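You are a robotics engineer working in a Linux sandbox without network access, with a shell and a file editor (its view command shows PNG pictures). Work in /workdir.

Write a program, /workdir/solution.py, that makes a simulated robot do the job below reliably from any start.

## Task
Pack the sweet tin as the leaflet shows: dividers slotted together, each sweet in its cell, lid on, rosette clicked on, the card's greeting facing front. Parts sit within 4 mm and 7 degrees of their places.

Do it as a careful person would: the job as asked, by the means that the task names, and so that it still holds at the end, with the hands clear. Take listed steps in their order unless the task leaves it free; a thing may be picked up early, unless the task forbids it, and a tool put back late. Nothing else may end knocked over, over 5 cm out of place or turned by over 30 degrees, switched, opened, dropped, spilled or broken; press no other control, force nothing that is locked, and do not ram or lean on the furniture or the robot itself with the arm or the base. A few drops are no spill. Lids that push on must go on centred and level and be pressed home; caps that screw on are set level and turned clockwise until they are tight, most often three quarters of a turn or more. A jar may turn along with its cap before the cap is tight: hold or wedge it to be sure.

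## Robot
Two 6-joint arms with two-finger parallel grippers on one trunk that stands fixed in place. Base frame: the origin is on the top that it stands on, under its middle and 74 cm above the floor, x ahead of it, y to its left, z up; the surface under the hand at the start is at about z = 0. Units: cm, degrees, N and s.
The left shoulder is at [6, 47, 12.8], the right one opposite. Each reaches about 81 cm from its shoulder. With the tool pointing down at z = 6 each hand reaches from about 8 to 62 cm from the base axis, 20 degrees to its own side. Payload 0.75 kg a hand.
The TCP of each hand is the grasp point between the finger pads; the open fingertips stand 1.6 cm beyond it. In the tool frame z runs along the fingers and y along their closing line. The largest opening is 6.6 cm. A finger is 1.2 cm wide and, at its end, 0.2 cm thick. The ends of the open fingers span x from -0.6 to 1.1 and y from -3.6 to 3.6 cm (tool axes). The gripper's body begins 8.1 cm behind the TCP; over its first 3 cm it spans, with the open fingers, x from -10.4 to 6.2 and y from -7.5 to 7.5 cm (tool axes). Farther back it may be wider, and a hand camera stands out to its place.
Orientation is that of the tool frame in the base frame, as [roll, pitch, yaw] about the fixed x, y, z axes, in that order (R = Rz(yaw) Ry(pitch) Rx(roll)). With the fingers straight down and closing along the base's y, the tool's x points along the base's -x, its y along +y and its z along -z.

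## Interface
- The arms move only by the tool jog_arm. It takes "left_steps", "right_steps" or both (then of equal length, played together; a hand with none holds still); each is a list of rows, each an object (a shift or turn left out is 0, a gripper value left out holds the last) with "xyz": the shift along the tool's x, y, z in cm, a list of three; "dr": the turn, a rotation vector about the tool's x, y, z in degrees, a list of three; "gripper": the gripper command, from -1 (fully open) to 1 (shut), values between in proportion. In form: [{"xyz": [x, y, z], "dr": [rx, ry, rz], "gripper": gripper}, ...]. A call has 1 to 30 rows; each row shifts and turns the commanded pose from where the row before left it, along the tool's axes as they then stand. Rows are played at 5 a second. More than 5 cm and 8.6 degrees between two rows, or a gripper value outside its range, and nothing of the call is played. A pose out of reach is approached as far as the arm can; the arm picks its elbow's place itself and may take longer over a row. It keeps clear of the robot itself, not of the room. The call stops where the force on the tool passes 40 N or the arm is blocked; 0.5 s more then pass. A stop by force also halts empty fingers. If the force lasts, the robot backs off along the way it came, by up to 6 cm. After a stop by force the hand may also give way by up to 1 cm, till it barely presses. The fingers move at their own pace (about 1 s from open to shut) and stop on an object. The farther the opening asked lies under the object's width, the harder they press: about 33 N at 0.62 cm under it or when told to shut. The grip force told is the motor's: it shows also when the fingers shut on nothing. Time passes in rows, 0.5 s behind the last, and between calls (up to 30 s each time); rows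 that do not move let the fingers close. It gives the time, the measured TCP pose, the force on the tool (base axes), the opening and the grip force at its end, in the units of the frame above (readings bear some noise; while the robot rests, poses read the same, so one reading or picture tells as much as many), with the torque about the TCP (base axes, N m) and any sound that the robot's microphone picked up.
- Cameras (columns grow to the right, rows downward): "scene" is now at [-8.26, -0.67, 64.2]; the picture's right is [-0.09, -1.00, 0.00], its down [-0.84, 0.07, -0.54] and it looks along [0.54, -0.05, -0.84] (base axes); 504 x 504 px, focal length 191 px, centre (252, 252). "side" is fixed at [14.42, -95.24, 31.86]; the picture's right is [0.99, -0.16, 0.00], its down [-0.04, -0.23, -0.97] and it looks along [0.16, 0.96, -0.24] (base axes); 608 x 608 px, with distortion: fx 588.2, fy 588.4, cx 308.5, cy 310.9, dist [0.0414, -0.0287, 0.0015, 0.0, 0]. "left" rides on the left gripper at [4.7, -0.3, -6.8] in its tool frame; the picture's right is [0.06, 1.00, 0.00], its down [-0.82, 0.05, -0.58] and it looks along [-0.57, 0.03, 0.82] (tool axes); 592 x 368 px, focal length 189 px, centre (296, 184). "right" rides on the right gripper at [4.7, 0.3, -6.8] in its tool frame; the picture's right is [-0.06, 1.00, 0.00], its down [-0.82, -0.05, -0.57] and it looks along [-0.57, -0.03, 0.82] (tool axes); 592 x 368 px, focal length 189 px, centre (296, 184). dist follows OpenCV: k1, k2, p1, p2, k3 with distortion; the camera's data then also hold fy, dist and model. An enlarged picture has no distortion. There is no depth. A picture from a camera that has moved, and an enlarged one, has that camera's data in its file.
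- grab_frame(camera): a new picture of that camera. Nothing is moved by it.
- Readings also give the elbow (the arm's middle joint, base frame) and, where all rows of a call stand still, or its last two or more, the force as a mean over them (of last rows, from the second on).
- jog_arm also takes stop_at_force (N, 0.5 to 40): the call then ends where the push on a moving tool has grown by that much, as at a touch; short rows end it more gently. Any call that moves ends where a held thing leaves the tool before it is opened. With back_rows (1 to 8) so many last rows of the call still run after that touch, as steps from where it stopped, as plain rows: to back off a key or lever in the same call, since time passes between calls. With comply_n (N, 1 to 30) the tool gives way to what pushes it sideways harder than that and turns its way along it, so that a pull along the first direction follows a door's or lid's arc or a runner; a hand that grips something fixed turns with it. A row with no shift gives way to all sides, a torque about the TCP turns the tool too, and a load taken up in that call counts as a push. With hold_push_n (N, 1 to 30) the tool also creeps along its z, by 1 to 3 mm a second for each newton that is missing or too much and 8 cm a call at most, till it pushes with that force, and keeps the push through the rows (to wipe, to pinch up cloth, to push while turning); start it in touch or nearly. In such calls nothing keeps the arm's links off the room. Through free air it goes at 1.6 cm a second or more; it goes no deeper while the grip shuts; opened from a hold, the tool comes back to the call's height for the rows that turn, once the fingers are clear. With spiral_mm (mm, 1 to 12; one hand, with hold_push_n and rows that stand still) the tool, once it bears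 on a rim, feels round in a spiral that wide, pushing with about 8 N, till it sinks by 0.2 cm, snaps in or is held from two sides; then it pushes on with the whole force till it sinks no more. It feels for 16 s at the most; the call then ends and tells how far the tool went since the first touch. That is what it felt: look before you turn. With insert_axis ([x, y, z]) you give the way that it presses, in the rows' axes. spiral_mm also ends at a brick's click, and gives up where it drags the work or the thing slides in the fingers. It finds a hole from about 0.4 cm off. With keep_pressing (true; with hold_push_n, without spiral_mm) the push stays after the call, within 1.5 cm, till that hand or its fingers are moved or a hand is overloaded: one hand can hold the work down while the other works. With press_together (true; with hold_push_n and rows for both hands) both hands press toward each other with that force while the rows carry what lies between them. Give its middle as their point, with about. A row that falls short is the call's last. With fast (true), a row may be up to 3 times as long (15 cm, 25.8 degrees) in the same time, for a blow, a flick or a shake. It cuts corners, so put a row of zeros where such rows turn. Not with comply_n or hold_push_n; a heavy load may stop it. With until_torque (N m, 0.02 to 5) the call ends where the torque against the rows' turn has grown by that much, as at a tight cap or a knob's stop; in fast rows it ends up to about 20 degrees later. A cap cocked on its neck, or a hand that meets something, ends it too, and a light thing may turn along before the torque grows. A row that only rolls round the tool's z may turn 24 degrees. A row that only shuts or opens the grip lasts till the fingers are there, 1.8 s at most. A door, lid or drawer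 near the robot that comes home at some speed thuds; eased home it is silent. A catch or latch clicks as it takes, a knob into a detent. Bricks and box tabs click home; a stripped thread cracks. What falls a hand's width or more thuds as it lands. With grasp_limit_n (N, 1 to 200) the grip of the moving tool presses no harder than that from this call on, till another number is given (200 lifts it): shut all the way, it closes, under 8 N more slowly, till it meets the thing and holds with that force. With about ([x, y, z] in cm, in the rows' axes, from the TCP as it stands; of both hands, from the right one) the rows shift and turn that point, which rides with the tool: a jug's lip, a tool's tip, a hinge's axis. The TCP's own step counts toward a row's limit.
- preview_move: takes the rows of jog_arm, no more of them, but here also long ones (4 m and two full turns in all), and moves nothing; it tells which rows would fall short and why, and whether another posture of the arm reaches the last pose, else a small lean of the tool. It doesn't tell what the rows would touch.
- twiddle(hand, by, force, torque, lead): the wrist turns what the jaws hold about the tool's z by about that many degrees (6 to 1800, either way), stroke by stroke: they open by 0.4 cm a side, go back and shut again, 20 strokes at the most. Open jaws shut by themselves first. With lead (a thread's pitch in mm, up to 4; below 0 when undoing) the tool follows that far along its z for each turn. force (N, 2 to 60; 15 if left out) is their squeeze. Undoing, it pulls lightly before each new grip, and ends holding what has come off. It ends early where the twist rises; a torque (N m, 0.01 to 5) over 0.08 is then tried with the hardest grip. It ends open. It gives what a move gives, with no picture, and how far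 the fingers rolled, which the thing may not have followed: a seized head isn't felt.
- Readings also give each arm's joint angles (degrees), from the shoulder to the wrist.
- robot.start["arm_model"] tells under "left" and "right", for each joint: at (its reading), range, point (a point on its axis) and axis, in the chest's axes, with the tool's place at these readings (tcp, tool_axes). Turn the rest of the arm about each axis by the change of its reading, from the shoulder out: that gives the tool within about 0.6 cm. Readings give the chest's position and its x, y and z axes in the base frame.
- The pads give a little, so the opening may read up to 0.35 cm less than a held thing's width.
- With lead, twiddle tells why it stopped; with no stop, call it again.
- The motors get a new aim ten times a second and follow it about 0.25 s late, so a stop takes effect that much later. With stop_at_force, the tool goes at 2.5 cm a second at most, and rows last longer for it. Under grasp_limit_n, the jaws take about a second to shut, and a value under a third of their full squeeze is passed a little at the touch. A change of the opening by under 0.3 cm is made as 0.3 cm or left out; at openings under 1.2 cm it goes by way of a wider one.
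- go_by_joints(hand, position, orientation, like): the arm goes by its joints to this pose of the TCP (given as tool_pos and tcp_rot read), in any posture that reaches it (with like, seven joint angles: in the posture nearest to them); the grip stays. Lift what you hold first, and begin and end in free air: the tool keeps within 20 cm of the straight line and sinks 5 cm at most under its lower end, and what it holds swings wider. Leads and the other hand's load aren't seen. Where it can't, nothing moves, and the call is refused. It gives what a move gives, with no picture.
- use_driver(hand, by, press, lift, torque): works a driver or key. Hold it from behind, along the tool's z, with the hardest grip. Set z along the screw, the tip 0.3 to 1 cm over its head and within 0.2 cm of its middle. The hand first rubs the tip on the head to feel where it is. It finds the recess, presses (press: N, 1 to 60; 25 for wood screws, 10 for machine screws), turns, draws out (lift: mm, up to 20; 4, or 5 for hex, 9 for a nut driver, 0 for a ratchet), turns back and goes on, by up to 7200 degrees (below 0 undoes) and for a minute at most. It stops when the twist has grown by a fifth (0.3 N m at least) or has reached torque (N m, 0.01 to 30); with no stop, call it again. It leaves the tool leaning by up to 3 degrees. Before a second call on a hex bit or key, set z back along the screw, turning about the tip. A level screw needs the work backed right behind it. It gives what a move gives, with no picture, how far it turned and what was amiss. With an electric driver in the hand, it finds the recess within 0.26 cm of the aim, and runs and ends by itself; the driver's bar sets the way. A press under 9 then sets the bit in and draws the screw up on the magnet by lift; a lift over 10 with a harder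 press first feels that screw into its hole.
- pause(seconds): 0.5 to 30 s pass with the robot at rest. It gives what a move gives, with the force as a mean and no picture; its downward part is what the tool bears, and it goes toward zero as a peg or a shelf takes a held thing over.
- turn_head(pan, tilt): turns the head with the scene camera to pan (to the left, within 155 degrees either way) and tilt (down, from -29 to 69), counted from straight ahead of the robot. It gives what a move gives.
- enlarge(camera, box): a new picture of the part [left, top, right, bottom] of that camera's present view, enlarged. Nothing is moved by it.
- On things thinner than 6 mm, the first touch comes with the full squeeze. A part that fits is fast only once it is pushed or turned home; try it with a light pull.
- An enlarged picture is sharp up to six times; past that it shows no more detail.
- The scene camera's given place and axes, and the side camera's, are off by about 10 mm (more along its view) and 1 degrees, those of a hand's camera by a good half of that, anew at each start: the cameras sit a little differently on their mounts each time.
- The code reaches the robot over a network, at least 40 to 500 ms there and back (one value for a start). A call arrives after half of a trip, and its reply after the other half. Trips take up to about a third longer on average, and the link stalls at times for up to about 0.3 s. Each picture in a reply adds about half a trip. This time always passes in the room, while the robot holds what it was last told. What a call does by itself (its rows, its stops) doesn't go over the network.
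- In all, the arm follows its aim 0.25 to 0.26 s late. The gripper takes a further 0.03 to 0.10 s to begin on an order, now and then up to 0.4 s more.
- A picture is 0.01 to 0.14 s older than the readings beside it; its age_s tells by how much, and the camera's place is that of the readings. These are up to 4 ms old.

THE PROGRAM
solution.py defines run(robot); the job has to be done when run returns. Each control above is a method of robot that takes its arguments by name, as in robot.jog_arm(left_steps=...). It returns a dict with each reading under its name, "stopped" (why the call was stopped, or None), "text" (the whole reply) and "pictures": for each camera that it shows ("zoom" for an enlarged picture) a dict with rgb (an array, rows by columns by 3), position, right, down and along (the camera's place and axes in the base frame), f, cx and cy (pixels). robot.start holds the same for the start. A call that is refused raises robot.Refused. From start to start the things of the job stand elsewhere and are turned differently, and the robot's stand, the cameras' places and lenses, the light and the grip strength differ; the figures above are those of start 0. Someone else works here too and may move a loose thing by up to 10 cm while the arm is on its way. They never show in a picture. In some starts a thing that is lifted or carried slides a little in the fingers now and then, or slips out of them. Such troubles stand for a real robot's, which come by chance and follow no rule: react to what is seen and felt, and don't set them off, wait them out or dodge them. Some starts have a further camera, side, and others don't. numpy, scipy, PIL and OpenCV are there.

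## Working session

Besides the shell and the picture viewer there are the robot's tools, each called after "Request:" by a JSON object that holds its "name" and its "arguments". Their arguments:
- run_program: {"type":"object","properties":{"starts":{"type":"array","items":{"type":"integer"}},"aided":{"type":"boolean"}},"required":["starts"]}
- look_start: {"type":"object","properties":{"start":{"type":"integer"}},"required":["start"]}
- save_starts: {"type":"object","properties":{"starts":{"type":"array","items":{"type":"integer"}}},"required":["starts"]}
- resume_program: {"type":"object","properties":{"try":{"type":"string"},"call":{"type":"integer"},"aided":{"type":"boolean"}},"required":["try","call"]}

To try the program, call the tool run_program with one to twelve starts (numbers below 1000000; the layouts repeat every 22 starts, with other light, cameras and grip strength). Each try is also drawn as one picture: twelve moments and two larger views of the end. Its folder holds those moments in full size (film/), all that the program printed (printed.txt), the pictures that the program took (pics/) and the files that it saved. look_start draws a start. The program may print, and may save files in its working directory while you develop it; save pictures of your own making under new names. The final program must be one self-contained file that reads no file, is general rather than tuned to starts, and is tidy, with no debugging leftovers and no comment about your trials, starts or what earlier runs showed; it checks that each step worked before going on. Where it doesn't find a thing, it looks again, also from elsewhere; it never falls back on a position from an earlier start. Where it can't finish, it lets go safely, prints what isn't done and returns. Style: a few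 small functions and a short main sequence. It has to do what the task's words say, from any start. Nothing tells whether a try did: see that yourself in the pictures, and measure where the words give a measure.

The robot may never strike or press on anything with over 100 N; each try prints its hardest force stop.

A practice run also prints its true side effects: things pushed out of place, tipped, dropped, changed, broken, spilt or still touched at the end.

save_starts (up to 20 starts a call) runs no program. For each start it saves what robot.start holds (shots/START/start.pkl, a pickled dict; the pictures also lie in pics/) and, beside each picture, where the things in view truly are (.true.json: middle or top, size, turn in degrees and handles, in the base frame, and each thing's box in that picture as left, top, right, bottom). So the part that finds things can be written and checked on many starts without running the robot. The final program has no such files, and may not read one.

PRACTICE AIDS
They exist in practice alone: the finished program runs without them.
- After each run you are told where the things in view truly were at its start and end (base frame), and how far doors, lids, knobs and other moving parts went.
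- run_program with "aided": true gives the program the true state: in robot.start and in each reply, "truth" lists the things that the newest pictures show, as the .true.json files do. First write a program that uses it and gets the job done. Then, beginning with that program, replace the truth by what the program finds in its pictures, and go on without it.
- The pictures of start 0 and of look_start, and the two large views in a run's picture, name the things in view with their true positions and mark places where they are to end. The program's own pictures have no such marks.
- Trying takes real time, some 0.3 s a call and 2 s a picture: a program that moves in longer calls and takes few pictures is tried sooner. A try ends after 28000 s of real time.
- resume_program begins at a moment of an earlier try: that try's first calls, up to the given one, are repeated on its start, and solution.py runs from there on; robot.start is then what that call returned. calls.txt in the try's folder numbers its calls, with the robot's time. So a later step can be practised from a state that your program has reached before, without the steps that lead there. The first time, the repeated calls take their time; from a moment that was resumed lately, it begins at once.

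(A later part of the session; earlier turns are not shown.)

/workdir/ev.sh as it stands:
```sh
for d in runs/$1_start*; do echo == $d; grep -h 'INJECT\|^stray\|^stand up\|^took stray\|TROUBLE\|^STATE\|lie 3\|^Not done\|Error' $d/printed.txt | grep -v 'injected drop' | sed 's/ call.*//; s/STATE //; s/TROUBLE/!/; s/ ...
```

View /workdir/v/a.png

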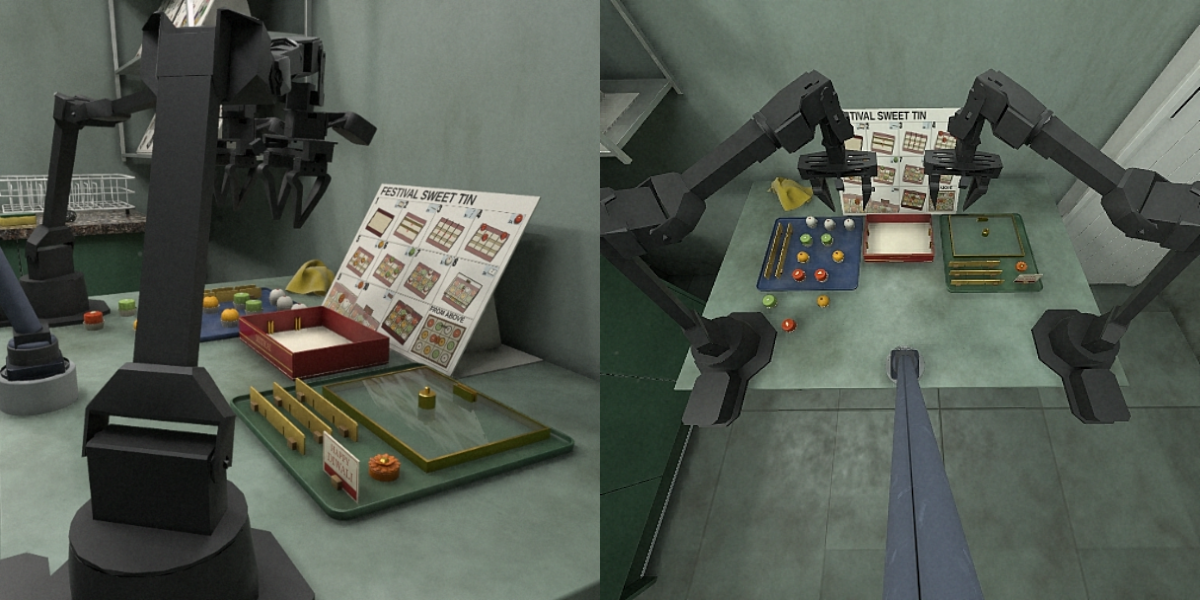

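Request:
{"name": "run_program", "arguments": {"starts": [124,128,112,118,129,130,131,132]}}

```text
start 124: the program ran to its end; ended at 1725 s after 1055 calls; force stops 0; side effects: none; picture: runs/052_start124/film.png
truly, at the start (base frame, cm): sweet tin middle [40.5, 0.9, 2.3], turned -96.0 degrees; long divider middle [47.8, 30.5, 1.6], turned -90.0 degrees; long divider middle [51.3, 30.5, 1.6], turned -90.0 degrees; short divider middle [25.3, -23.0, 1.6], turned -90.0 degrees; short divider middle [28.7, -23.0, 1.6], turned -90.0 degrees; short divider middle [32.1, -23.0, 1.6], turned -90.0 degrees; carrot barfi middle [26.8, 41.0, 2.1], turned -90.0 degrees; pista peda middle [16.4, 28.0, 1.7], turned 22.0 degrees; coconut laddoo middle [26.8, 20.0, 2.1], turned 98.0 degrees; carrot barfi middle [33.8, 41.0, 2.1], turned -168.0 degrees; besan laddoo middle [26.8, 34.0, 2.1], turned -43.0 degrees; carrot barfi middle [40.8, 41.0, 2.1], turned 51.0 degrees; besan laddoo middle [33.1, 28.6, 2.1], turned 72.0 degrees; pista peda middle [12.8, 36.1, 1.7], turned 122.0 degrees; coconut laddoo middle [33.8, 20.0, 2.1], turned 4.0 degrees; besan laddoo middle [40.8, 34.0, 2.1], turned 98.0 degrees
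truly, at the end (base frame, cm): sweet tin middle [19.7, -0.8, 2.3], turned -90.0 degrees; long divider middle [22.5, -0.8, 1.8], turned -90.0 degrees; long divider middle [17.0, -0.8, 1.8], turned -90.0 degrees; short divider middle [19.7, 4.7, 1.8], turned 180.0 degrees; short divider middle [19.7, -6.3, 1.8], turned 180.0 degrees; short divider middle [19.7, -0.8, 1.8], turned 180.0 degrees; carrot barfi middle [25.2, -9.2, 2.3], turned 60.0 degrees; pista peda middle [25.3, 2.0, 2.3], turned 82.0 degrees; coconut laddoo middle [14.3, 7.5, 2.3], turned 99.0 degrees; carrot barfi middle [19.7, 1.9, 2.3], turned 147.0 degrees; besan laddoo middle [14.3, 2.0, 2.3], turned -34.0 degrees; carrot barfi middle [25.2, 7.3, 2.3], turned -83.0 degrees; besan laddoo middle [19.7, 7.6, 2.3], turned 41.0 degrees; pista peda middle [14.2, -3.4, 2.3], turned 152.0 degrees; coconut laddoo middle [14.1, -9.0, 2.3], turned 95.0 degrees; besan laddoo middle [19.7, -3.4, 2.3], turned 68.0 degrees

inspect card 1.19 [0.9 0.9] [ 0.14 -0.04  0.06  0.5  -0.04  0.1 ]
STATE s20 call 1053 time 1718.2
-------------------------------------------------------------------------------------------------------------------------------------------------------------------------------------------------------------------------------------------------------------------------------------------------------------------------------------------------------------------------------------------------------------------------------------------------------------------------------------------------------------------------------------------------------------------------------------------------------------------------------------------------------------------------------------------------------------------------------------------------------------------------------------------------------------------------------------------------------------------------------------------------------------------------------------------------------------------------------------------------------------------------------------------------------------------------------------------------------------------------------------------------------------------------------------------------------------------------------------------------------------------------------------------------------------------------------------------------------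-----------------------------------------------------------------------------------------------------------------------------------------------------------------------------------------------------------------------------------------------------------------------------------------------------------------------------------------------------------------------------------------------------------------------------------------------------------------------------------------------------------------------------------------------------------------------------------------------------------------------------------------------------------------------------------------------------------------------------------------------------------------------------------------------------------------------------------------------------------------------------------------------------------------------------------------------------------------------------------------------------------------------------------------------------------------------------------------------------------------------------------------

start 128: the program ran to its end; ended at 2090 s after 1344 calls; force stops 0; side effects: none; picture: runs/052_start128/film.png
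truly, at the start (base frame, cm): sweet tin middle [42.4, 1.3, 2.3], turned -90.0 degrees; long divider middle [38.5, 39.8, 1.6], turned 0.0 degrees; long divider middle [38.5, 43.3, 1.6], turned 0.0 degrees; short divider middle [25.3, -23.0, 1.6], turned -90.0 degrees; short divider middle [28.7, -23.0, 1.6], turned -90.0 degrees; short divider middle [32.1, -23.0, 1.6], turned -90.0 degrees; carrot barfi middle [11.6, 32.8, 1.7], turned 25.0 degrees; pista peda middle [19.3, 40.1, 1.7], turned -85.0 degrees; coconut laddoo middle [49.0, 18.8, 2.1], turned -172.0 degrees; carrot barfi middle [28.0, 25.8, 2.1], turned -78.0 degrees; besan laddoo middle [19.3, 24.2, 1.7], turned -109.0 degrees; carrot barfi middle [28.0, 32.8, 2.1], turned 141.0 degrees; besan laddoo middle [35.3, 21.3, 2.1], turned 52.0 degrees; pista peda middle [42.0, 25.8, 2.1], turned -31.0 degrees; coconut laddoo middle [49.0, 25.8, 2.1], turned 94.0 degrees; besan laddoo middle [35.0, 32.8, 2.1], turned -172.0 degrees
truly, at the end (base frame, cm): sweet tin middle [21.3, 0.2, 2.3], turned -90.0 degrees; long divider middle [18.5, 0.1, 1.8], turned -90.0 degrees; long divider middle [24.0, 0.2, 1.8], turned -90.0 degrees; short divider middle [21.3, 5.6, 1.8], turned 179.0 degrees; short divider middle [21.3, -5.4, 1.8], turned 179.0 degrees; short divider middle [21.2, 0.2, 1.8], turned -180.0 degrees; carrot barfi middle [21.3, 2.9, 2.3], turned 55.0 degrees; pista peda middle [15.8, -2.5, 2.3], turned -42.0 degrees; coconut laddoo middle [15.8, -8.0, 2.3], turned -173.0 degrees; carrot barfi middle [26.8, 8.3, 2.3], turned -170.0 degrees; besan laddoo middle [21.3, 8.5, 2.3], turned -109.0 degrees; carrot barfi middle [26.8, -8.1, 2.3], turned -55.0 degrees; besan laddoo middle [21.2,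 -2.5, 2.3], turned 52.0 degrees; pista peda middle [26.9, 2.9, 2.3], turned -2.0 degrees; coconut laddoo middle [26.7, -2.6, 2.3], turned 93.0 degrees; besan laddoo middle [15.8, 3.0, 2.3], turned -173.0 degrees
nspect card 1.21 [0.91 0.92] [-0.17  0.01  0.05  0.31  0.11  0.64]
STATE s20 call 1342 time 2082.7
------------------------------------------------------------------------------------------------------------------------------------------------------------------------------------------------------------------------------------------------------------------------------------------------------------------------------------------------------------------------------------------------------------------------------------------------------------------------------------------------------------------------------------------------------------------------------------------------------------------------------------------------------------------------------------------------------------------------------------------------------------------------------------------------------------------------------------------------------------------------------------------------------------------------------------------------------------------------------------------------------------------------------------------------------------------------------------------------------------------------------------------------------------------------------------------------------------------------------------------------------------------------------------------------------------------------------------------------------------------------------------------------------------------------------------------------------------------------------------------------------------------------------------------------------------------------------------------------------------------------------------------------------------------------------------------------------------------------------------------------------------------------------------------------------------------------------------------------------------------------------------------------------------------------------------------------------------------------------------------------------------------------------------------------------------------------------------------------------------------------------------------------------------------------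------------------------------------------------------------------------------------------------------------------------------------------------------------------------------------------------------------------------------------------------------------------------------------------------------------------------

start 112: the program ran to its end; ended at 1759 s after 1078 calls; force stops 0; side effects: none; picture: runs/052_start112/film.png
truly, at the start (base frame, cm): sweet tin middle [43.6, -5.3, 2.3], turned -90.0 degrees; long divider middle [47.8, 25.5, 1.6], turned -90.0 degrees; long divider middle [51.3, 25.5, 1.6], turned -90.0 degrees; short divider middle [25.3, -28.0, 1.6], turned -90.0 degrees; short divider middle [28.7, -28.0, 1.6], turned -90.0 degrees; short divider middle [32.1, -28.0, 1.6], turned -90.0 degrees; carrot barfi middle [33.3, 38.2, 2.1], turned 66.0 degrees; pista peda middle [14.8, 17.6, 1.7], turned -32.0 degrees; coconut laddoo middle [26.8, 15.0, 2.1], turned 98.0 degrees; carrot barfi middle [20.3, 31.1, 1.7], turned -178.0 degrees; besan laddoo middle [26.1, 31.1, 2.1], turned 99.0 degrees; carrot barfi middle [40.8, 36.0, 2.1], turned 51.0 degrees; besan laddoo middle [33.8, 29.0, 2.1], turned 145.0 degrees; pista peda middle [33.8, 22.0, 2.1], turned -121.0 degrees; coconut laddoo middle [33.8, 15.0, 2.1], turned 4.0 degrees; besan laddoo middle [40.8, 29.0, 2.1], turned 98.0 degrees
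truly, at the end (base frame, cm): sweet tin middle [18.4, -2.0, 2.3], turned -91.0 degrees; long divider middle [21.2, -2.1, 1.8], turned -91.0 degrees; long divider middle [15.7, -2.0, 1.8], turned -91.0 degrees; short divider middle [18.6, 3.5, 1.8], turned 179.0 degrees; short divider middle [18.3, -7.6, 1.8], turned 179.0 degrees; short divider middle [18.4, -2.1, 1.8], turned 179.0 degrees; carrot barfi middle [18.5, 0.7, 2.3], turned 36.0 degrees; pista peda middle [18.2, -10.2, 2.3], turned 177.0 degrees; coconut laddoo middle [13.1, 6.4, 2.3], turned 112.0 degrees; carrot barfi middle [24.1, 6.1, 2.3], turned 92.0 degrees; besan laddoo middle [12.9, 0.9, 2.3], turned 118.0 degrees; carrot barfi middle [23.7, -10.4, 2.3], turned -159.0 degrees; besan laddoo middle [18.5, 6.3, 2.3], turned 114.0 degrees; pista peda middle [12.9, -4.6, 2.3], turned -79.0 degrees; coconut laddoo middle [23.9, -4.9, 2.3], turned 19.0 degrees; besan laddoo middle [18.3, -4.8, 2.3], turned 82.0 degrees
nspect card 1.21 [0.93 0.9 ] [ 0.13 -0.    0.07 -2.4   0.09  0.01]
STATE s20 call 1076 time 1752.7
-------------------------------------------------------------------------------------------------------------------------------------------------------------------------------------------------------------------------------------------------------------------------------------------------------------------------------------------------------------------------------------------------------------------------------------------------------------------------------------------------------------------------------------------------------------------------------------------------------------------------------------------------------------------------------------------------------------------------------------------------------------------------------------------------------------------------------------------------------------------------------------------------------------------------------------------------------------------------------------------------------------------------------------------------------------------------------------------------------------------------------------------------------------------------------------------------------------------------------------------------------------------------------------------------------------------------------------------------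-----------------------------------------------------------------------------------------------------------------------------------------------------------------------------------------------------------------------------------------------------------------------------------------------------------------------------------------------------------------------------------------------------------------------------------------------------------------------------------------------------------------------------------------------------------------------------------------------------------------------------------------------------------------------------------------------------------------------------------------------------------------------------------------------------------------------------------------------------------------------------------------------------------------------------------------------------------------------------------------------------------------------------------------------------------------------------------------------------------------------------------------------

start 118: the program ran to its end; ended at 1333 s after 991 calls; force stops 0; side effects: none; picture: runs/052_start118/film.png
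truly, at the start (base frame, cm): sweet tin middle [42.7, 1.1, 2.3], turned -91.0 degrees; long divider middle [47.8, 30.5, 1.6], turned -90.0 degrees; long divider middle [51.3, 30.5, 1.6], turned -90.0 degrees; short divider middle [25.3, -23.0, 1.6], turned -90.0 degrees; short divider middle [28.7, -23.0, 1.6], turned -90.0 degrees; short divider middle [32.1, -23.0, 1.6], turned -90.0 degrees; carrot barfi middle [29.3, 40.6, 2.1], turned -20.0 degrees; pista peda middle [24.7, 29.8, 2.1], turned -33.0 degrees; coconut laddoo middle [26.8, 20.0, 2.1], turned 98.0 degrees; carrot barfi middle [12.1, 35.4, 1.7], turned -92.0 degrees; besan laddoo middle [14.5, 26.8, 1.7], turned 36.0 degrees; carrot barfi middle [40.8, 41.0, 2.1], turned 51.0 degrees; besan laddoo middle [33.8, 34.0, 2.1], turned 145.0 degrees; pista peda middle [33.8, 27.0, 2.1], turned -121.0 degrees; coconut laddoo middle [33.8, 20.0, 2.1], turned 4.0 degrees; besan laddoo middle [40.8, 34.0, 2.1], turned 98.0 degrees
truly, at the end (base frame, cm): sweet tin middle [19.9, -1.0, 2.3], turned -91.0 degrees; long divider middle [22.6, -1.2, 1.8], turned -91.0 degrees; long divider middle [17.1, -1.0, 1.8], turned -91.0 degrees; short divider middle [20.0, 4.4, 1.8], turned 179.0 degrees; short divider middle [19.8, -6.6, 1.8], turned 179.0 degrees; short divider middle [19.9, -1.1, 1.8], turned 179.0 degrees; carrot barfi middle [25.4, 7.1, 2.3], turned -139.0 degrees; pista peda middle [19.8, -9.4, 2.3], turned 147.0 degrees; coconut laddoo middle [14.5, 7.4, 2.3], turned 99.0 degrees; carrot barfi middle [19.9, 1.8, 2.3], turned -77.0 degrees; besan laddoo middle [14.4, 1.8, 2.3], turned 81.0 degrees; carrot barfi middle [25.2, -9.4, 2.3], turned -158.0 degrees; besan laddoo middle [19.7, -3.7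, 2.3], turned 131.0 degrees; pista peda middle [14.4, -3.7, 2.3], turned -121.0 degrees; coconut laddoo middle [25.2, -4.0, 2.3], turned 19.0 degrees; besan laddoo middle [20.0, 7.2, 2.3], turned 54.0 degrees
inspect card 1.21 [0.93 0.9 ] [ 0.17  0.02  0.06  0.46 -0.    0.  ]
STATE s20 call 989 time 1327.2
---------------------------------------------------------------------------------------------------------------------------------------------------------------------------------------------------------------------------------------------------------------------------------------------------------------------------------------------------------------------------------------------------------------------------------------------------------------------------------------------------------------------------------------------------------------------------------------------------------------------------------------------------------------------------------------------------------------------------------------------------------------------------------------------------------------------------------------------------------------------------------------------------------------------------------------------------------------------------------------------------------------------------------------------------------------------------------------------------------------------------------------------------------------------------------------------------------------------------------------------------------------------------------------------------------------------------------------------------------------------------------------------------------------------------------------------------------------------------------------------------------------------------------------------------------------------------------------------------------------------------------------------------------------------------------------------------------------------------------------------------------------------------------------------------------------------------------------------------------------------------------------------------------------------------------------------------------------------------------------------------------------------------------------------------------------------------------------------------------------------------------------------------------------------------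---------------------------------------------------------------------------------------------------------------------------------------------------------------------------------------------------------------------------------------------------------------------------------------------------------------------

start 129: the program ran to its end; ended at 1349 s after 911 calls; force stops 0; side effects: none; picture: runs/052_start129/film.png
truly, at the start (base frame, cm): sweet tin middle [41.2, -3.6, 2.3], turned -97.0 degrees; long divider middle [47.8, 25.5, 1.6], turned -90.0 degrees; long divider middle [51.3, 25.5, 1.6], turned -90.0 degrees; short divider middle [25.3, -28.0, 1.6], turned -90.0 degrees; short divider middle [28.7, -28.0, 1.6], turned -90.0 degrees; short divider middle [32.1, -28.0, 1.6], turned -90.0 degrees; carrot barfi middle [30.2, 37.3, 2.1], turned -45.0 degrees; pista peda middle [12.3, 20.6, 1.7], turned 27.0 degrees; coconut laddoo middle [26.8, 15.0, 2.1], turned 98.0 degrees; carrot barfi middle [19.8, 25.3, 1.7], turned 95.0 degrees; besan laddoo middle [27.0, 22.1, 2.1], turned 152.0 degrees; carrot barfi middle [40.8, 36.0, 2.1], turned 51.0 degrees; besan laddoo middle [20.3, 17.8, 1.7], turned 95.0 degrees; pista peda middle [33.8, 22.0, 2.1], turned -121.0 degrees; coconut laddoo middle [33.8, 15.0, 2.1], turned 4.0 degrees; besan laddoo middle [40.8, 29.0, 2.1], turned 98.0 degrees
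truly, at the end (base frame, cm): sweet tin middle [19.0, -2.2, 2.3], turned -91.0 degrees; long divider middle [21.8, -2.4, 1.8], turned -91.0 degrees; long divider middle [16.3, -2.3, 1.8], turned -91.0 degrees; short divider middle [19.1, 3.2, 1.8], turned 179.0 degrees; short divider middle [19.0, -7.9, 1.8], turned 179.0 degrees; short divider middle [19.0, -2.4, 1.8], turned 179.0 degrees; carrot barfi middle [24.4, -10.7, 2.3], turned 104.0 degrees; pista peda middle [24.6, 0.3, 2.3], turned 101.0 degrees; coconut laddoo middle [13.5, 6.0, 2.3], turned 111.0 degrees; carrot barfi middle [19.1, 0.4, 2.3], turned 110.0 degrees; besan laddoo middle [18.8, -5.0, 2.3], turned 151.0 degrees; carrot barfi middle [24.5, 5.9, 2.3], turned -69.0 degrees; besan laddoo middle [19.1, 6.1, 2.3], turned 95.0 degrees; pista peda middle [13.4, -5.0, 2.3], turned -106.0 degrees; coconut laddoo middle [24.5, -5.3, 2.3], turned 19.0 degrees; besan laddoo middle [13.4, 0.5, 2.3], turned 98.0 degrees
inspect card 1.22 [0.94 0.9 ] [ 0.04 -0.05  0.05  0.35 -0.02  0.25]
STATE s20 call 909 time 1342.6
--------------------------------------------------------------------------------------------------------------------------------------------------------------------------------------------------------------------------------------------------------------------------------------------------------------------------------------------------------------------------------------------------------------------------------------------------------------------------------------------------------------------------------------------------------------------------------------------------------------------------------------------------------------------------------------------------------------------------------------------------------------------------------------------------------------------------------------------------------------------------------------------------------------------------------------------------------------------------------------------------------------------------------------------------------------------------------------------------------------------------------------------------------------------------------------------------------------------------------------------------------------------------------------------------------------------------------------------------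----------------------------------------------------------------------------------------------------------------------------------------------------------------------------------------------------------------------------------------------------------------------------------------------------------------------------------------------------------------------------------------------------------------------------------------------------------------------------------------------------------------------------------------------------------------------------------------------------------------------------------------------------------------------------------------------------------------------------------------------------------------------------------------------------------------------------------------------------------------------------------------------------------------------------------------------------------------------------------------------------------------------------------------------------------------------------------------------------------------------------------------------

start 130: the program ran to its end; ended at 1464 s after 1016 calls; force stops 0; side effects: none; picture: runs/052_start130/film.png
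truly, at the start (base frame, cm): sweet tin middle [34.9, -4.3, 2.3], turned -97.0 degrees; long divider middle [42.8, 25.5, 1.6], turned -90.0 degrees; long divider middle [46.3, 25.5, 1.6], turned -90.0 degrees; short divider middle [20.3, -28.0, 1.6], turned -90.0 degrees; short divider middle [23.7, -28.0, 1.6], turned -90.0 degrees; short divider middle [27.1, -28.0, 1.6], turned -90.0 degrees; carrot barfi middle [21.8, 36.0, 2.1], turned -90.0 degrees; pista peda middle [8.4, 32.8, 1.7], turned 149.0 degrees; coconut laddoo middle [21.8, 15.0, 2.1], turned 98.0 degrees; carrot barfi middle [20.7, 21.3, 2.1], turned 53.0 degrees; besan laddoo middle [10.3, 19.1, 1.7], turned -71.0 degrees; carrot barfi middle [35.8, 36.0, 2.1], turned 51.0 degrees; besan laddoo middle [28.8, 29.0, 2.1], turned 145.0 degrees; pista peda middle [27.4, 20.9, 2.1], turned -118.0 degrees; coconut laddoo middle [28.8, 15.0, 2.1], turned 4.0 degrees; besan laddoo middle [35.8, 29.0, 2.1], turned 98.0 degrees
truly, at the end (base frame, cm): sweet tin middle [18.5, -2.0, 2.3], turned -90.0 degrees; long divider middle [21.3, -1.9, 1.8], turned -90.0 degrees; long divider middle [15.8, -2.0, 1.8], turned -90.0 degrees; short divider middle [18.5, 3.5, 1.8], turned -179.0 degrees; short divider middle [18.5, -7.5, 1.8], turned -180.0 degrees; short divider middle [18.6, -2.0, 1.8], turned -179.0 degrees; carrot barfi middle [23.9, -10.2, 2.3], turned 75.0 degrees; pista peda middle [13.0, -4.7, 2.3], turned -167.0 degrees; coconut laddoo middle [12.9, 6.2, 2.3], turned 113.0 degrees; carrot barfi middle [23.9, 6.1, 2.3], turned -22.0 degrees; besan laddoo middle [18.3, -4.7, 2.3], turned -40.0 degrees; carrot barfi middle [18.5, 0.7, 2.3], turned 21.0 degrees; besan laddoo middle [12.8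, 0.8, 2.3], turned 144.0 degrees; pista peda middle [24.0, 0.8, 2.3], turned -73.0 degrees; coconut laddoo middle [12.9, -10.1, 2.3], turned 108.0 degrees; besan laddoo middle [18.5, 6.3, 2.3], turned 68.0 degrees
nspect card 1.23 [0.92 0.93] [-0.02 -0.06  0.06  0.33 -0.11  0.18]
STATE s20 call 1014 time 1458.1
----------------------------------------------------------------------------------------------------------------------------------------------------------------------------------------------------------------------------------------------------------------------------------------------------------------------------------------------------------------------------------------------------------------------------------------------------------------------------------------------------------------------------------------------------------------------------------------------------------------------------------------------------------------------------------------------------------------------------------------------------------------------------------------------------------------------------------------------------------------------------------------------------------------------------------------------------------------------------------------------------------------------------------------------------------------------------------------------------------------------------------------------------------------------------------------------------------------------------------------------------------------------------------------------------------------------------------------------------------------------------------------------------------------------------------------------------------------------------------------------------------------------------------------------------------------------------------------------------------------------------------------------------------------------------------------------------------------------------------------------------------------------------------------------------------------------------------------------------------------------------------------------------------------------------------------------------------------------------------------------------------------------------------------------------------------------------------------------------------------------------------------------------------------------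--------------------------------------------------------------------------------------------------------------------------------------------------------------------------------------------------------------------------------------------------------------------------------------------------------------------------

start 131: the program ran to its end; ended at 1765 s after 1148 calls; force stops 0; side effects: none; picture: runs/052_start131/film.png
truly, at the start (base frame, cm): sweet tin middle [40.3, 1.7, 2.3], turned -96.0 degrees; long divider middle [47.8, 30.5, 1.6], turned -90.0 degrees; long divider middle [51.3, 30.5, 1.6], turned -90.0 degrees; short divider middle [25.3, -23.0, 1.6], turned -90.0 degrees; short divider middle [28.7, -23.0, 1.6], turned -90.0 degrees; short divider middle [32.1, -23.0, 1.6], turned -90.0 degrees; carrot barfi middle [12.8, 25.6, 1.7], turned -65.0 degrees; pista peda middle [18.2, 41.2, 1.7], turned -65.0 degrees; coconut laddoo middle [26.8, 20.0, 2.1], turned 98.0 degrees; carrot barfi middle [25.3, 36.3, 2.1], turned 79.0 degrees; besan laddoo middle [26.9, 27.1, 2.1], turned 137.0 degrees; carrot barfi middle [40.8, 41.0, 2.1], turned 51.0 degrees; besan laddoo middle [33.8, 34.0, 2.1], turned 145.0 degrees; pista peda middle [19.5, 27.7, 1.7], turned 155.0 degrees; coconut laddoo middle [33.8, 20.0, 2.1], turned 4.0 degrees; besan laddoo middle [40.8, 34.0, 2.1], turned 98.0 degrees
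truly, at the end (base frame, cm): sweet tin middle [22.2, 0.2, 2.3], turned -90.0 degrees; long divider middle [24.9, 0.1, 1.8], turned -90.0 degrees; long divider middle [19.4, 0.1, 1.8], turned -90.0 degrees; short divider middle [22.2, 5.6, 1.8], turned 180.0 degrees; short divider middle [22.1, -5.4, 1.8], turned -180.0 degrees; short divider middle [22.1, 0.1, 1.8], turned -180.0 degrees; carrot barfi middle [22.2, 2.9, 2.3], turned -34.0 degrees; pista peda middle [16.6, -2.6, 2.3], turned -49.0 degrees; coconut laddoo middle [16.7, 8.4, 2.3], turned 113.0 degrees; carrot barfi middle [27.7, 8.5, 2.3], turned -27.0 degrees; besan laddoo middle [22.1, -2.6, 2.3], turned 138.0 degrees; carrot barfi middle [27.5, -8.0, 2.3], turned -159.0 degrees; besan laddoo middle [22.1, 8.7, 2.3], turned 115.0 degrees; pista peda middle [27.7, 2.8, 2.3], turned -145.0 degrees; coconut laddoo middle [27.7, -2.6, 2.3], turned 19.0 degrees; besan laddoo middle [16.6, 3.0, 2.3], turned 83.0 degrees
nspect card 1.17 [0.9  0.86] [ 0.2  -0.07  0.05  0.36  0.08  0.15]
STATE s20 call 1146 time 1758.7
---------------------------------------------------------------------------------------------------------------------------------------------------------------------------------------------------------------------------------------------------------------------------------------------------------------------------------------------------------------------------------------------------------------------------------------------------------------------------------------------------------------------------------------------------------------------------------------------------------------------------------------------------------------------------------------------------------------------------------------------------------------------------------------------------------------------------------------------------------------------------------------------------------------------------------------------------------------------------------------------------------------------------------------------------------------------------------------------------------------------------------------------------------------------------------------------------------------------------------------------------------------------------------------------------------------------------------------------------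---------------------------------------------------------------------------------------------------------------------------------------------------------------------------------------------------------------------------------------------------------------------------------------------------------------------------------------------------------------------------------------------------------------------------------------------------------------------------------------------------------------------------------------------------------------------------------------------------------------------------------------------------------------------------------------------------------------------------------------------------------------------------------------------------------------------------------------------------------------------------------------------------------------------------------------------------------------------------------------------------------------------------------------------------------------------------------------------------------------------------------------------

start 132: the program ran to its end; ended at 1348 s after 949 calls; force stops 0; side effects: none; picture: runs/052_start132/film.png
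truly, at the start (base frame, cm): sweet tin middle [37.6, -2.7, 2.3], turned -90.0 degrees; long divider middle [42.8, 25.5, 1.6], turned -90.0 degrees; long divider middle [46.3, 25.5, 1.6], turned -90.0 degrees; short divider middle [20.2, -27.5, 1.6], turned -90.0 degrees; short divider middle [23.6, -27.6, 1.6], turned -90.0 degrees; short divider middle [27.0, -27.6, 1.6], turned -90.0 degrees; carrot barfi middle [28.3, 31.4, 2.1], turned 180.0 degrees; pista peda middle [8.5, 23.3, 1.7], turned 55.0 degrees; coconut laddoo middle [21.8, 15.0, 2.1], turned 98.0 degrees; carrot barfi middle [15.1, 19.5, 1.7], turned -160.0 degrees; besan laddoo middle [11.7, 30.7, 1.7], turned 67.0 degrees; carrot barfi middle [35.8, 36.0, 2.1], turned 51.0 degrees; besan laddoo middle [29.1, 22.8, 2.1], turned 87.0 degrees; pista peda middle [21.4, 27.7, 2.1], turned 114.0 degrees; coconut laddoo middle [28.8, 15.0, 2.1], turned 4.0 degrees; besan laddoo middle [35.8, 29.0, 2.1], turned 98.0 degrees
truly, at the end (base frame, cm): sweet tin middle [18.2, -2.0, 2.3], turned -91.0 degrees; long divider middle [21.0, -2.1, 1.8], turned -91.0 degrees; long divider middle [15.4, -2.0, 1.8], turned -91.0 degrees; short divider middle [18.3, 3.4, 1.8], turned 179.0 degrees; short divider middle [18.1, -7.6, 1.8], turned 179.0 degrees; short divider middle [18.2, -2.1, 1.8], turned 179.0 degrees; carrot barfi middle [23.8, 6.3, 2.3], turned 75.0 degrees; pista peda middle [18.0, -10.3, 2.3], turned -96.0 degrees; coconut laddoo middle [23.7, -4.9, 2.3], turned 127.0 degrees; carrot barfi middle [18.2, 0.8, 2.3], turned -131.0 degrees; besan laddoo middle [12.8, 0.8, 2.3], turned 97.0 degrees; carrot barfi middle [23.5, -10.3, 2.3], turned -160.0 degrees; besan laddoo middle [18.1,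 -4.7, 2.3], turned 86.0 degrees; pista peda middle [23.7, 0.6, 2.3], turned 159.0 degrees; coconut laddoo middle [12.6, -10.2, 2.3], turned 108.0 degrees; besan laddoo middle [18.3, 6.3, 2.3], turned 68.0 degrees
inspect card 1.21 [0.9  0.93] [-0.04  0.    0.05  0.36 -0.06  0.51]
STATE s20 call 947 time 1342.3
-----------------------------------------------------------------------------------------------------------------------------------------------------------------------------------------------------------------------------------------------------------------------------------------------------------------------------------------------------------------------------------------------------------------------------------------------------------------------------------------------------------------------------------------------------------------------------------------------------------------------------------------------------------------------------------------------------------------------------------------------------------------------------------------------------------------------------------------------------------------------------------------------------------------------------------------------------------------------------------------------------------------------------------------------------------------------------------------------------------------------------------------------------------------------------------------------------------------------------------------------------------------------------------------------------------------------------------------------------------------------------------------------------------------------------------------------------------------------------------------------------------------------------------------------------------------------------------------------------------------------------------------------------------------------------------------------------------------------------------------------------------------------------------------------------------------------------------------------------------------------------------------------------------------------------------------------------------------------------------------------------------------------------------------------------------------------------------------------------------------------------------------------------------------------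-------------------------------------------------------------------------------------------------------------------------------------------------------------------------------------------------------------------------------------------------------------------------------------------------------------------------
```

```bash
cd /workdir; bash ev.sh 052 900; python ds2.py 052 | cut -c1-150; for d in runs/052*; do echo $d $(grep -h '^swing\|^short' $d/printed.txt | sed 's/swing //' | tr '\n' ';'); done
```

```text
== runs/052_start112
s0|s1|s2|s3|s4|s5|s6|s7|s8|s9|s10|! stopped in row 8 the held thing left the tool|s11|s12|s13|! stopped in row 7 the held thing left the tool| #292|stray G 3 [32.69 22.36 2.71] 127.0 8.3|stand up 1.71 [ 22.86 -29.8 72.51] [-0. -0. 0.] 4.7 64.0 [12. 18. 1.75]|took 3.39|s14|s15|s16|s17|s18|s19|s20|

== runs/052_start118
s0|s1|s2|s3|s4|s5|s6|s7|! out of reach|s8|s9|s10|s11|s12|s13|s14|s15|s16|s17|s18|s19|s20|

== runs/052_start124
s0|s1|s2|s3|s4|s5|s6|s7|s8|s9|s10|! stopped in row 27 the held thing left the tool| #220|stray Y 3 [14.31 4.68 2.43] 6.0 9.0|s11|s12|s13|! out of reach| #324|stray G 3 [11.79 38.66 1.97] 7.0 7.9|s14|s15|s16|s17|s18|s19|s20|

== runs/052_start128
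! the tin is not where it was|s0|! the long divider is not between the fingers|s1|! the long divider is not between the fingers|s2|s3|s4|s5|s6|s7|s8|s9|s10|s11|s12|s13|! stopped in row 11 the held thing left the tool| #364|stray G 3 [24.12 31.73 2.55] 26.0 11.3|stand up 0.43 [-3.67 27.84 14.7 ] [-0. -0.02 0. ] 4.7 5.0 [12. 18. 1.75]|took 3.64|s14|s15|s16|s17|s18|s19|s20|

== runs/052_start129
s0|s1|s2|s3|s4|s5|s6|s7|s8|s9|s10|s11|s12|s13|s14|s15|s16|s17|s18|s19|s20|

== runs/052_start130
s0|s1|s2|s3|s4|s5|s6|s7|s8|s9|s10|s11|s12|s13|s14|s15|s16|s17|s18|s19|s20|

== runs/052_start131
s0|s1|s2|s3|s4|s5|s6|s7|s8|s9|s10|s11|s12|s13|! out of reach| #293|stray G 3 [15.7 40.71 1.75] 2.0 9.4|! stopped in row 6 the held thing left the tool|s14|s15|s16|s17|s18|s19|s20|

== runs/052_start132
s0|s1|s2|s3|s4|s5|s6|s7|s8|s9|s10|s11|s12|s13|s14|s15|s16|s17|s18|s19|s20|

long 0 16 16
long 1 0 0
long 2 0 0
short 0 25 25
short 1 0 0
short 2 0 0
runs/052_start112 -0.5;-1.0;2.0;fits [0.51 0.89] [0.87 0.95];-0.5;-0.5;
runs/052_start118 -0.5;-0.5;-0.5;1.5;-0.5;
runs/052_start124 -0.5;-0.5;-0.5;-0.5;-0.5;
runs/052_start128 -0.5;-0.5;7.5;fits [0.73 0.94] [0. 0.83];-0.5;-0.5;-22.0;fits [0. 0.88] [0.72 0.82];4.0;fits [0.73 0.95] [0.73 0.94];-22.0;fits [0. 0.87] [0. 0.83];short 0.7;-0.5;-0.5;-0.5;
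runs/052_start129 -0.5;short 0.46;-0.5;-0.5;-0.5;-0.5;
runs/052_start130 -0.5;-0.5;-0.5;-1.0;-0.5;
runs/052_start131 -0.5;5.5;fits [0.73 0.92] [0. 0.78];-0.5;-0.5;2.5;fits [0.41 0.87] [0.82 0.93];
runs/052_start132 2.0;fits [0.85 0.84] [0.51 0.81];-0.0;-0.5;-0.5;-0.5;
```

```bash
cd /workdir; awk '/^STATE s5 /{exit} {print}' runs/052_start128/printed.txt | grep -v '^  #\|^calib' | cut -c1-170 | head -90
```

```text
tin [41.45  0.99  0.    0.    0.   89.01] berth [20.  0.  0.  0.  0. 90.]
TROUBLE the tin is not where it was
tin [34.45  0.72  0.    0.    0.   88.72] berth [20.  0.  0.  0.  0. 90.]
took tin 0.28 [ 0.15  0.03 -0.12  0.01  0.11 -0.07]
ready [ 20.24   0.04   0.    -0.    -0.   -90.77]
STATE s0 call 119 time 193.3
plan long divider left 3.89 [38.08 43.1   0.51 -0.    0.   -0.95] [ 22.99   0.     0.6   -0.    -0.   -90.77] [ 0. -0.  0.]
TROUBLE the long divider is not between the fingers
tin [ 20.24   0.04   0.    -0.    -0.   -90.77] berth [ 20.   0.   0.   0.   0. -90.]
plan long divider left 3.91 [38.07 39.63  0.32 -0.    0.   -0.99] [ 22.99  -0.     0.6   -0.    -0.   -90.77] [ 0. -0.  0.]
TROUBLE the long divider is not between the fingers
tin [ 20.24   0.04   0.    -0.    -0.   -90.77] berth [ 20.   0.   0.   0.   0. -90.]
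plan long divider left 4.06 [38.1  43.12  0.34 -0.    0.   -0.96] [ 22.99  -0.     0.6   -0.    -0.   -90.77] [ 0. 10.  0.]
took long divider 0.07 [ 0.02 -0.01 -0.01  0.03 -0.09 -0.27]
swing -0.5
stage 0 miss [ 0.09  0.21  1.56 -0.07  0.56  0.23] held [ 6.52  0.02 -1.8  -0.   -9.88  0.01]
stage 0 miss [-0.01 -0.17 -0.15 -0.15 -0.26 -0.05] held [ 6.52  0.02 -1.78 -0.01 -9.75  0.01]
stage 0 miss [ 0.07 -0.    0.01  0.04  0.03  0.14] held [ 6.52  0.02 -1.77 -0.01 -9.62  0.01]
stage 1 miss [-0.   -0.    0.05 -0.07 -0.12  0.09] held [ 6.52  0.02 -1.77 -0.01 -9.62  0.01]
down [-0.05  0.03  1.52 -0.03  0.08  0.05] [-0.7, 2.8, -1.4]
down [ 0.08  0.06 -0.02  0.09 -0.11  0.01] [-0.4, 1.6, -1.9]
inspect long divider 0.66 [0.46 0.67] [ 0.04  0.03  0.06 -0.    0.21  0.12]
STATE s1 call 234 time 346.7
plan long divider left 3.89 [38.06 39.62  0.33 -0.    0.   -0.97] [ 17.45   0.03   0.6   -0.    -0.   -90.81] [ 0. -0.  0.]
TROUBLE the long divider is not between the fingers
tin [ 20.24   0.04   0.    -0.    -0.   -90.78] berth [ 20.   0.   0.   0.   0. -90.]
plan long divider left 4.06 [38.06 39.62  0.32 -0.    0.   -0.97] [ 17.49   0.07   0.6   -0.    -0.   -90.78] [ 0. 10.  0.]
took long divider 0.07 [-0.04 -0.06 -0.07  0.23 -0.04 -0.09]
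swing -0.5
stage 0 miss [-0.02 -0.04  1.45  0.15 -0.15  0.28] held [ 6.49  0.06 -1.85 -0.04 -9.89  0.32]
stage 0 miss [0.04 0.03 0.06 0.36 0.05 0.04] held [ 6.49  0.06 -1.83 -0.04 -9.75  0.32]
stage 1 miss [-0.01  0.05 -0.02  0.1   0.07  0.01] held [ 6.49  0.06 -1.83 -0.04 -9.75  0.32]
down [ 0.01 -0.05  1.55  0.01 -0.21  0.  ] [-1.5, 1.8, -1.5]
down [-0.07  0.03  0.04 -0.05 -0.   -0.02] [-0.3, 3.5, -1.3]
inspect long divider 0.74 [0.51 0.77] [ 0.02 -0.02  0.09  0.    0.06  0.02]
STATE s2 call 315 time 459.1
plan short divider right 4.31 [ 23.84 -23.06   0.63   0.     0.    89.17] [20.31  5.47  0.6   0.    0.   -0.73] [  0. -10.   0.]
took short divider 0.07 [ 0.17  0.02 -0.3   0.07 -0.05  0.02]
swing 7.5
swing fits [0.73 0.94] [0.   0.83]
stage 0 miss [-0.02 -0.04  1.38  0.08 -0.45  0.18] held [ 3.31 -0.02 -3.93  0.11  9.94 -0.08]
stage 0 miss [-0.02  0.    0.05  0.2   0.28  0.32] held [ 3.32 -0.02 -3.94  0.14  9.96 -0.08]
stage 1 miss [-0.03 -0.12  0.06  0.34  0.23  0.07] held [ 3.32 -0.02 -3.94  0.14  9.96 -0.08]
down [ 0.03 -0.21  1.6  -0.27 -0.08 -0.22] [-0.6, -1.3, -1.1]
down [ 0.03  0.22  1.05  0.9  -0.2  -0.11] [-0.3, 6.3, 7.3]
swing -0.5
stage 0 miss [ 0.06  0.46 -0.74  0.63 -0.54 -0.23] held [ 3.32 -0.02 -3.93  0.13  9.89 -0.1 ]
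stage 0 miss [ 0.06 -0.11 -0.21 -0.52 -0.13 -0.27] held [ 3.32 -0.02 -3.93  0.14  9.9  -0.08]
stage 0 miss [ 0.07  0.06 -0.03 -0.01 -0.21 -0.16] held [ 3.32 -0.02 -3.93  0.13  9.9  -0.08]
stage 1 miss [-0.01 -0.07  0.08  0.58  0.24  0.18] held [ 3.32 -0.02 -3.93  0.13  9.9  -0.08]
down [ 0.01 -0.11  1.49 -0.13 -0.07 -0.03] [0.4, 2.1, -0.5]
down [-0.02  0.08  0.05  0.17 -0.01  0.02] [1.2, 12.3, 5.9]
inspect short divider 0.74 [0.64 0.73] [ 0.08 -0.11 -0.02 -0.    0.37  0.1 ]
STATE s3 call 421 time 610.9
plan short divider right 4.24 [ 27.2  -23.07   0.68   0.     0.    89.18] [20.25 -5.49  0.6   0.    0.   -0.75] [ 0. -0.  0.]
took short divider 0.07 [-0.12 -0.07 -0.01 -0.12 -0.05  0.04]
swing -0.5
stage 0 miss [ 0.3   0.08  1.56 -0.59  0.26 -0.25] held [ 3.56 -0.02 -3.02  0.05  0.16 -0.07]
stage 0 miss [-0.02 -0.03 -0.05 -0.01  0.25  0.01] held [ 3.61 -0.02 -3.03  0.07  0.25 -0.07]
stage 1 miss [-0.02  0.03 -0.01  0.08 -0.    0.1 ] held [ 3.61 -0.02 -3.03  0.07  0.25 -0.07]
down [-0.06  0.1   1.6   0.15  0.01  0.01] [0.8, 2.6, 0.3]
down [-0.05  0.36  1.04  0.95 -0.05  0.12] [-1.8, -1.5, 11.8]
swing -22.0
swing fits [0.   0.88] [0.72 0.82]
stage 0 miss [  0.4    0.4    0.61   1.38 -21.87   0.74] held [  3.93   0.01  -1.48  -0.44 -20.88   0.67]
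stage 0 miss [-0.06  0.01  0.01 -0.24  0.63 -0.22] held [  3.95   0.01  -1.51  -0.54 -20.43   0.68]
stage 1 miss [ 0.01 -0.   -0.01 -0.03 -0.06  0.05] held [  3.95   0.01  -1.51  -0.54 -20.43   0.68]
down [ 0.    0.04  1.57  0.22  0.03 -0.15] [0.4, 1.9, -1.5]
down [-0.09  0.06  0.23  0.17 -0.06 -0.02] [-3.2, -4.4, 0.0]
inspect short divider 0.48 [0.31 0.5 ] [ 0.22  0.12  0.26  0.   -0.15 -0.25]
STATE s4 call 506 time 737.7
plan short divider right 4.25 [ 30.61 -23.14   0.65   0.     0.    89.25] [20.29 -0.36  0.6   0.    0.   -0.65] [ 0. -0.  0.]
took short divider 0.07 [-0.04  0.02 -0.07  0.12 -0.03 -0.21]
swing 4.0
swing fits [0.73 0.95] [0.73 0.94]
stage 0 miss [-1.22 -0.31  1.53 -0.26  1.14 -0.17] held [ 2.13 -0.01 -3.16  0.15  1.34  0.05]
stage 0 miss [ 0.87 -0.01 -0.08  0.17  0.01 -0.12] held [ 3.01 -0.02 -3.17  0.07  1.21 -0.02]
stage 0 miss [ 0.13  0.02  0.08  0.04  0.53 -0.17] held [ 3.19 -0.01 -3.19  0.12  1.42 -0.04]
stage 1 miss [ 0.09 -0.02  0.03  0.12 -0.29  0.03] held [ 3.19 -0.01 -3.19  0.12  1.42 -0.04]
down [ 0.02  0.06  1.59  0.29 -0.16 -0.17] [0.3, 1.4, 0.6]
down [ 0.02  0.24  0.95  0.89 -0.2  -0.15] [-0.1, 0.9, 9.6]
swing -22.0
swing fits [0.   0.87] [0.   0.83]
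stage 0 miss [ 0.97  0.33 -0.74  0.84 -1.02  0.61] held [ 4.12 -0.01 -3.19 -0.84  0.72  0.29]
stage 0 miss [-0.26 -0.05 -0.09 -0.38 -0.48 -0.26] held [ 3.91 -0.03 -3.17 -1.32  0.19  0.36]
stage 0 miss [-0.03 -0.03  0.03 -0.17 -0.28 -0.15] held [ 3.92 -0.03 -3.16 -1.46 -0.27  0.33]
stage 1 miss [ 0.    0.04  0.04 -0.09 -0.33  0.03] held [ 3.92 -0.03 -3.16 -1.46 -0.27  0.33]
down [ 0.05  0.03  1.61 -0.09  0.   -0.15] [0.8, 3.0, 0.4]
down [ 0.1   0.09  0.71  0.41 -0.17 -0.01] [1.0, -1.6, 5.1]
short 0.7
```

```bash
cd /workdir; for n in 118 124 131; do echo == $n; grep -B7 -A9 'out of reach' runs/052_start$n/printed.txt | cut -c1-200; done
```

```text
== 118
  #144 tin q0.91 w0.86 n320 d [-0.03 -0.02  0.02 -0.48  0.43 -0.19]
  #145 carrot barfi q0.94 w0.92 n299 d [ 0.02 -0.01  0.06  0.    0.    0.  ]
inspect carrot barfi 0.94 [0.92 0.93] [ 0.02 -0.01  0.06  0.    0.    0.  ]
STATE s7 call 447 time 593.6
plan carrot barfi left 5.45 [ 11.33  35.59   0.34  -0.    -0.   -60.  ] [ 20.07   2.26   0.6    0.     0.   -44.63] [ 0. -0.  0.]
  #146 carrot barfi q0.98 w0.96 n197 d [-0.14  0.27 -0.37  0.   -0.   -0.  ]
  #147 carrot barfi q0.96 w0.93 n212 d [ 0.02  0.05 -0.04  0.    0.    0.  ]
TROUBLE the left arm fell short: out of reach
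  #148 tin q0.95 w0.90 n747 d [-0.08  0.47  0.04 -0.06  0.04 -2.65]
tin [ 20.07  -0.5    0.     0.     0.   -89.65] berth [ 20.   -0.4   0.    0.    0.  -90. ]
  #149 scene carrot barfi q1.00 n17 [11.31 35.56  0.32  0.  ]
  #151 scene besan laddoo q1.00 n45 [33.22 34.87  0.39  0.  ]
  #152 scene besan laddoo q0.95 n41 [40.22 35.01  0.37  0.  ]
  #153 scene besan laddoo q1.00 n25 [13.91 27.17  0.19 -0.  ]
  #155 scene besan laddoo q0.95 n41 [40.28 35.06  0.3   0.  ]
  #158 scene besan laddoo q1.00 n45 [33.27 34.91  0.32  0.  ]
  #159 scene pista peda q0.96 n53 [40.44 28.08  0.22 -0.  ]
== 124
  #252 tin q0.95 w0.89 n435 d [-0.01  0.01  0.16  0.17 -0.12  0.02]
  #253 pista peda q0.93 w0.89 n194 d [ 0.1  -0.03 -0.16  0.    0.    0.  ]
inspect pista peda 0.93 [0.96 0.89] [ 0.1  -0.03 -0.16  0.    0.    0.  ]
STATE s13 call 698 time 1137.8
plan pista peda left 5.7 [ 12.21  38.85   0.3   -0.    -0.   -60.  ] [ 14.34  -0.94   0.6    0.     0.   -29.24] [ 0. -0.  0.]
  #254 pista peda q0.97 w0.94 n196 d [ 0.08 -0.51 -0.27 -0.   -0.    0.  ]
  #255 pista peda q0.96 w0.93 n200 d [ 0.01  0.01  0.01 -0.    0.    0.  ]
TROUBLE the left arm fell short: out of reach
  #256 tin q0.85 w0.78 n721 d [0.01 0.77 0.   0.02 0.03 0.31]
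tin [ 19.77   1.79   0.     0.     0.   -89.69] berth [ 20.    1.8   0.    0.    0.  -90. ]
  #257 scene pista peda q0.95 n19 [12.17 38.81  0.36  0.  ]
  #268 scene coconut laddoo q1.00 n76 [33.87 23.04  0.19  0.  ]
  #269 scene coconut laddoo q1.00 n77 [26.88 23.02  0.15 -0.  ]
  #270 scene coconut laddoo q1.00 n42 [43.35 23.96  0.31  0.  ]
  #275 scene coconut laddoo q0.56 n50 [ 26.02 -34.17   0.37  -0.  ]
plan pista peda left 5.99 [ 12.17  38.81   0.36  -0.    -0.   -60.  ] [ 14.29  -0.99   0.6    0.     0.   -29.69] [ 0. -0.  0.]
  #278 pista peda q0.97 w0.94 n186 d [ 0.07 -0.47 -0.37 -0.   -0.    0.  ]
  #279 pista peda q0.95 w0.91 n199 d [ 0.02  0.01  0.01 -0.    0.    0.  ]
TROUBLE the left arm fell short: out of reach
  #280 tin q0.85 w0.78 n723 d [ 0.01  0.77  0.   -0.   -0.    0.31]
tin [ 19.77   1.79   0.     0.     0.   -89.69] berth [ 20.    1.8   0.    0.    0.  -90. ]
  #281 scene pista peda q0.95 n20 [12.19 38.83  0.32  0.  ]
  #289 scene pista peda q0.95 n19 [12.17 38.8   0.36  0.  ]
  #296 scene pista peda q0.95 n19 [12.17 38.8   0.36  0.  ]
  #307 scene coconut laddoo q1.00 n76 [33.87 23.04  0.18  0.  ]
  #308 scene coconut laddoo q1.00 n77 [26.88 23.02  0.14 -0.  ]
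  #309 scene coconut laddoo q1.00 n43 [43.35 23.96  0.31 -0.  ]
  #314 scene coconut laddoo q0.58 n50 [ 26.02 -34.17   0.36  -0.  ]
== 131
  #219 tin q0.85 w0.74 n445 d [-0.02  0.01  0.02  0.41  0.72  0.09]
  #220 pista peda q0.92 w0.87 n304 d [ 0.02  0.04 -0.03  0.    0.   -0.  ]
inspect pista peda 0.92 [0.87 0.93] [ 0.02  0.04 -0.03  0.    0.   -0.  ]
STATE s13 call 716 time 1106.8
plan pista peda left 5.6 [ 15.45  40.49   0.31   0.    -0.   -30.  ] [ 14.42  -2.99   0.6    0.     0.   -29.46] [ 0. -0.  0.]
  #221 pista peda q0.97 w0.94 n232 d [ 0.05  0.34 -0.28 -0.   -0.    0.  ]
  #222 pista peda q0.97 w0.95 n241 d [ 0.    0.01 -0.01  0.   -0.    0.  ]
TROUBLE the left arm fell short: out of reach
  #223 tin q0.79 w0.76 n721 d [ 0.36  0.19  0.64 -1.28  0.43 -2.5 ]
tin [ 19.51  -0.34   0.     0.     0.   -89.5 ] berth [ 20.   -1.2   0.    0.    0.  -90. ]
  #224 scene pista peda q0.88 n25 [14.96 39.82  0.3   0.  ]
  #236 scene coconut laddoo q0.97 n80 [38.1  19.65  0.33 -0.  ]
  #237 scene coconut laddoo q0.99 n85 [24.21 19.59  0.01 -0.  ]
  #238 scene coconut laddoo q1.00 n89 [31.36 19.7  -0.1  -0.  ]
  #243 scene coconut laddoo q0.55 n53 [ 23.24 -37.08   0.51  -0.  ]
plan pista peda left 6.05 [ 14.96  39.82   0.3    0.     0.   -30.  ] [ 14.03  -3.14   0.6    0.     0.   -29.5 ] [ 0. -0.  0.]
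  #246 pista peda q0.97 w0.94 n208 d [ 0.17  1.19 -0.32 -0.   -0.    0.  ]
  #247 pista peda q0.97 w0.95 n233 d [-0.02  0.01  0.08  0.    0.    0.  ]
TROUBLE the left arm fell short: out of reach
  #248 tin q0.80 w0.77 n678 d [ 0.64  0.82 -0.01  0.06  0.06  0.51]
tin [ 19.52  -0.34   0.     0.     0.   -89.49] berth [ 20.   -1.2   0.    0.    0.  -90. ]
  #249 scene pista peda q0.92 n25 [14.97 39.91  0.19  0.  ]
  #256 scene pista peda q0.88 n25 [14.96 39.89  0.21  0.  ]
  #264 scene pista peda q0.88 n25 [14.96 39.89  0.21  0.  ]
  #276 scene coconut laddoo q0.99 n79 [38.05 19.63  0.36 -0.  ]
  #277 scene coconut laddoo q0.99 n86 [24.2  19.58  0.01 -0.  ]
  #278 scene coconut laddoo q1.00 n90 [31.38 19.71 -0.15 -0.  ]
  #282 scene coconut laddoo q0.57 n49 [ 23.3  -37.13   0.46  -0.  ]
```

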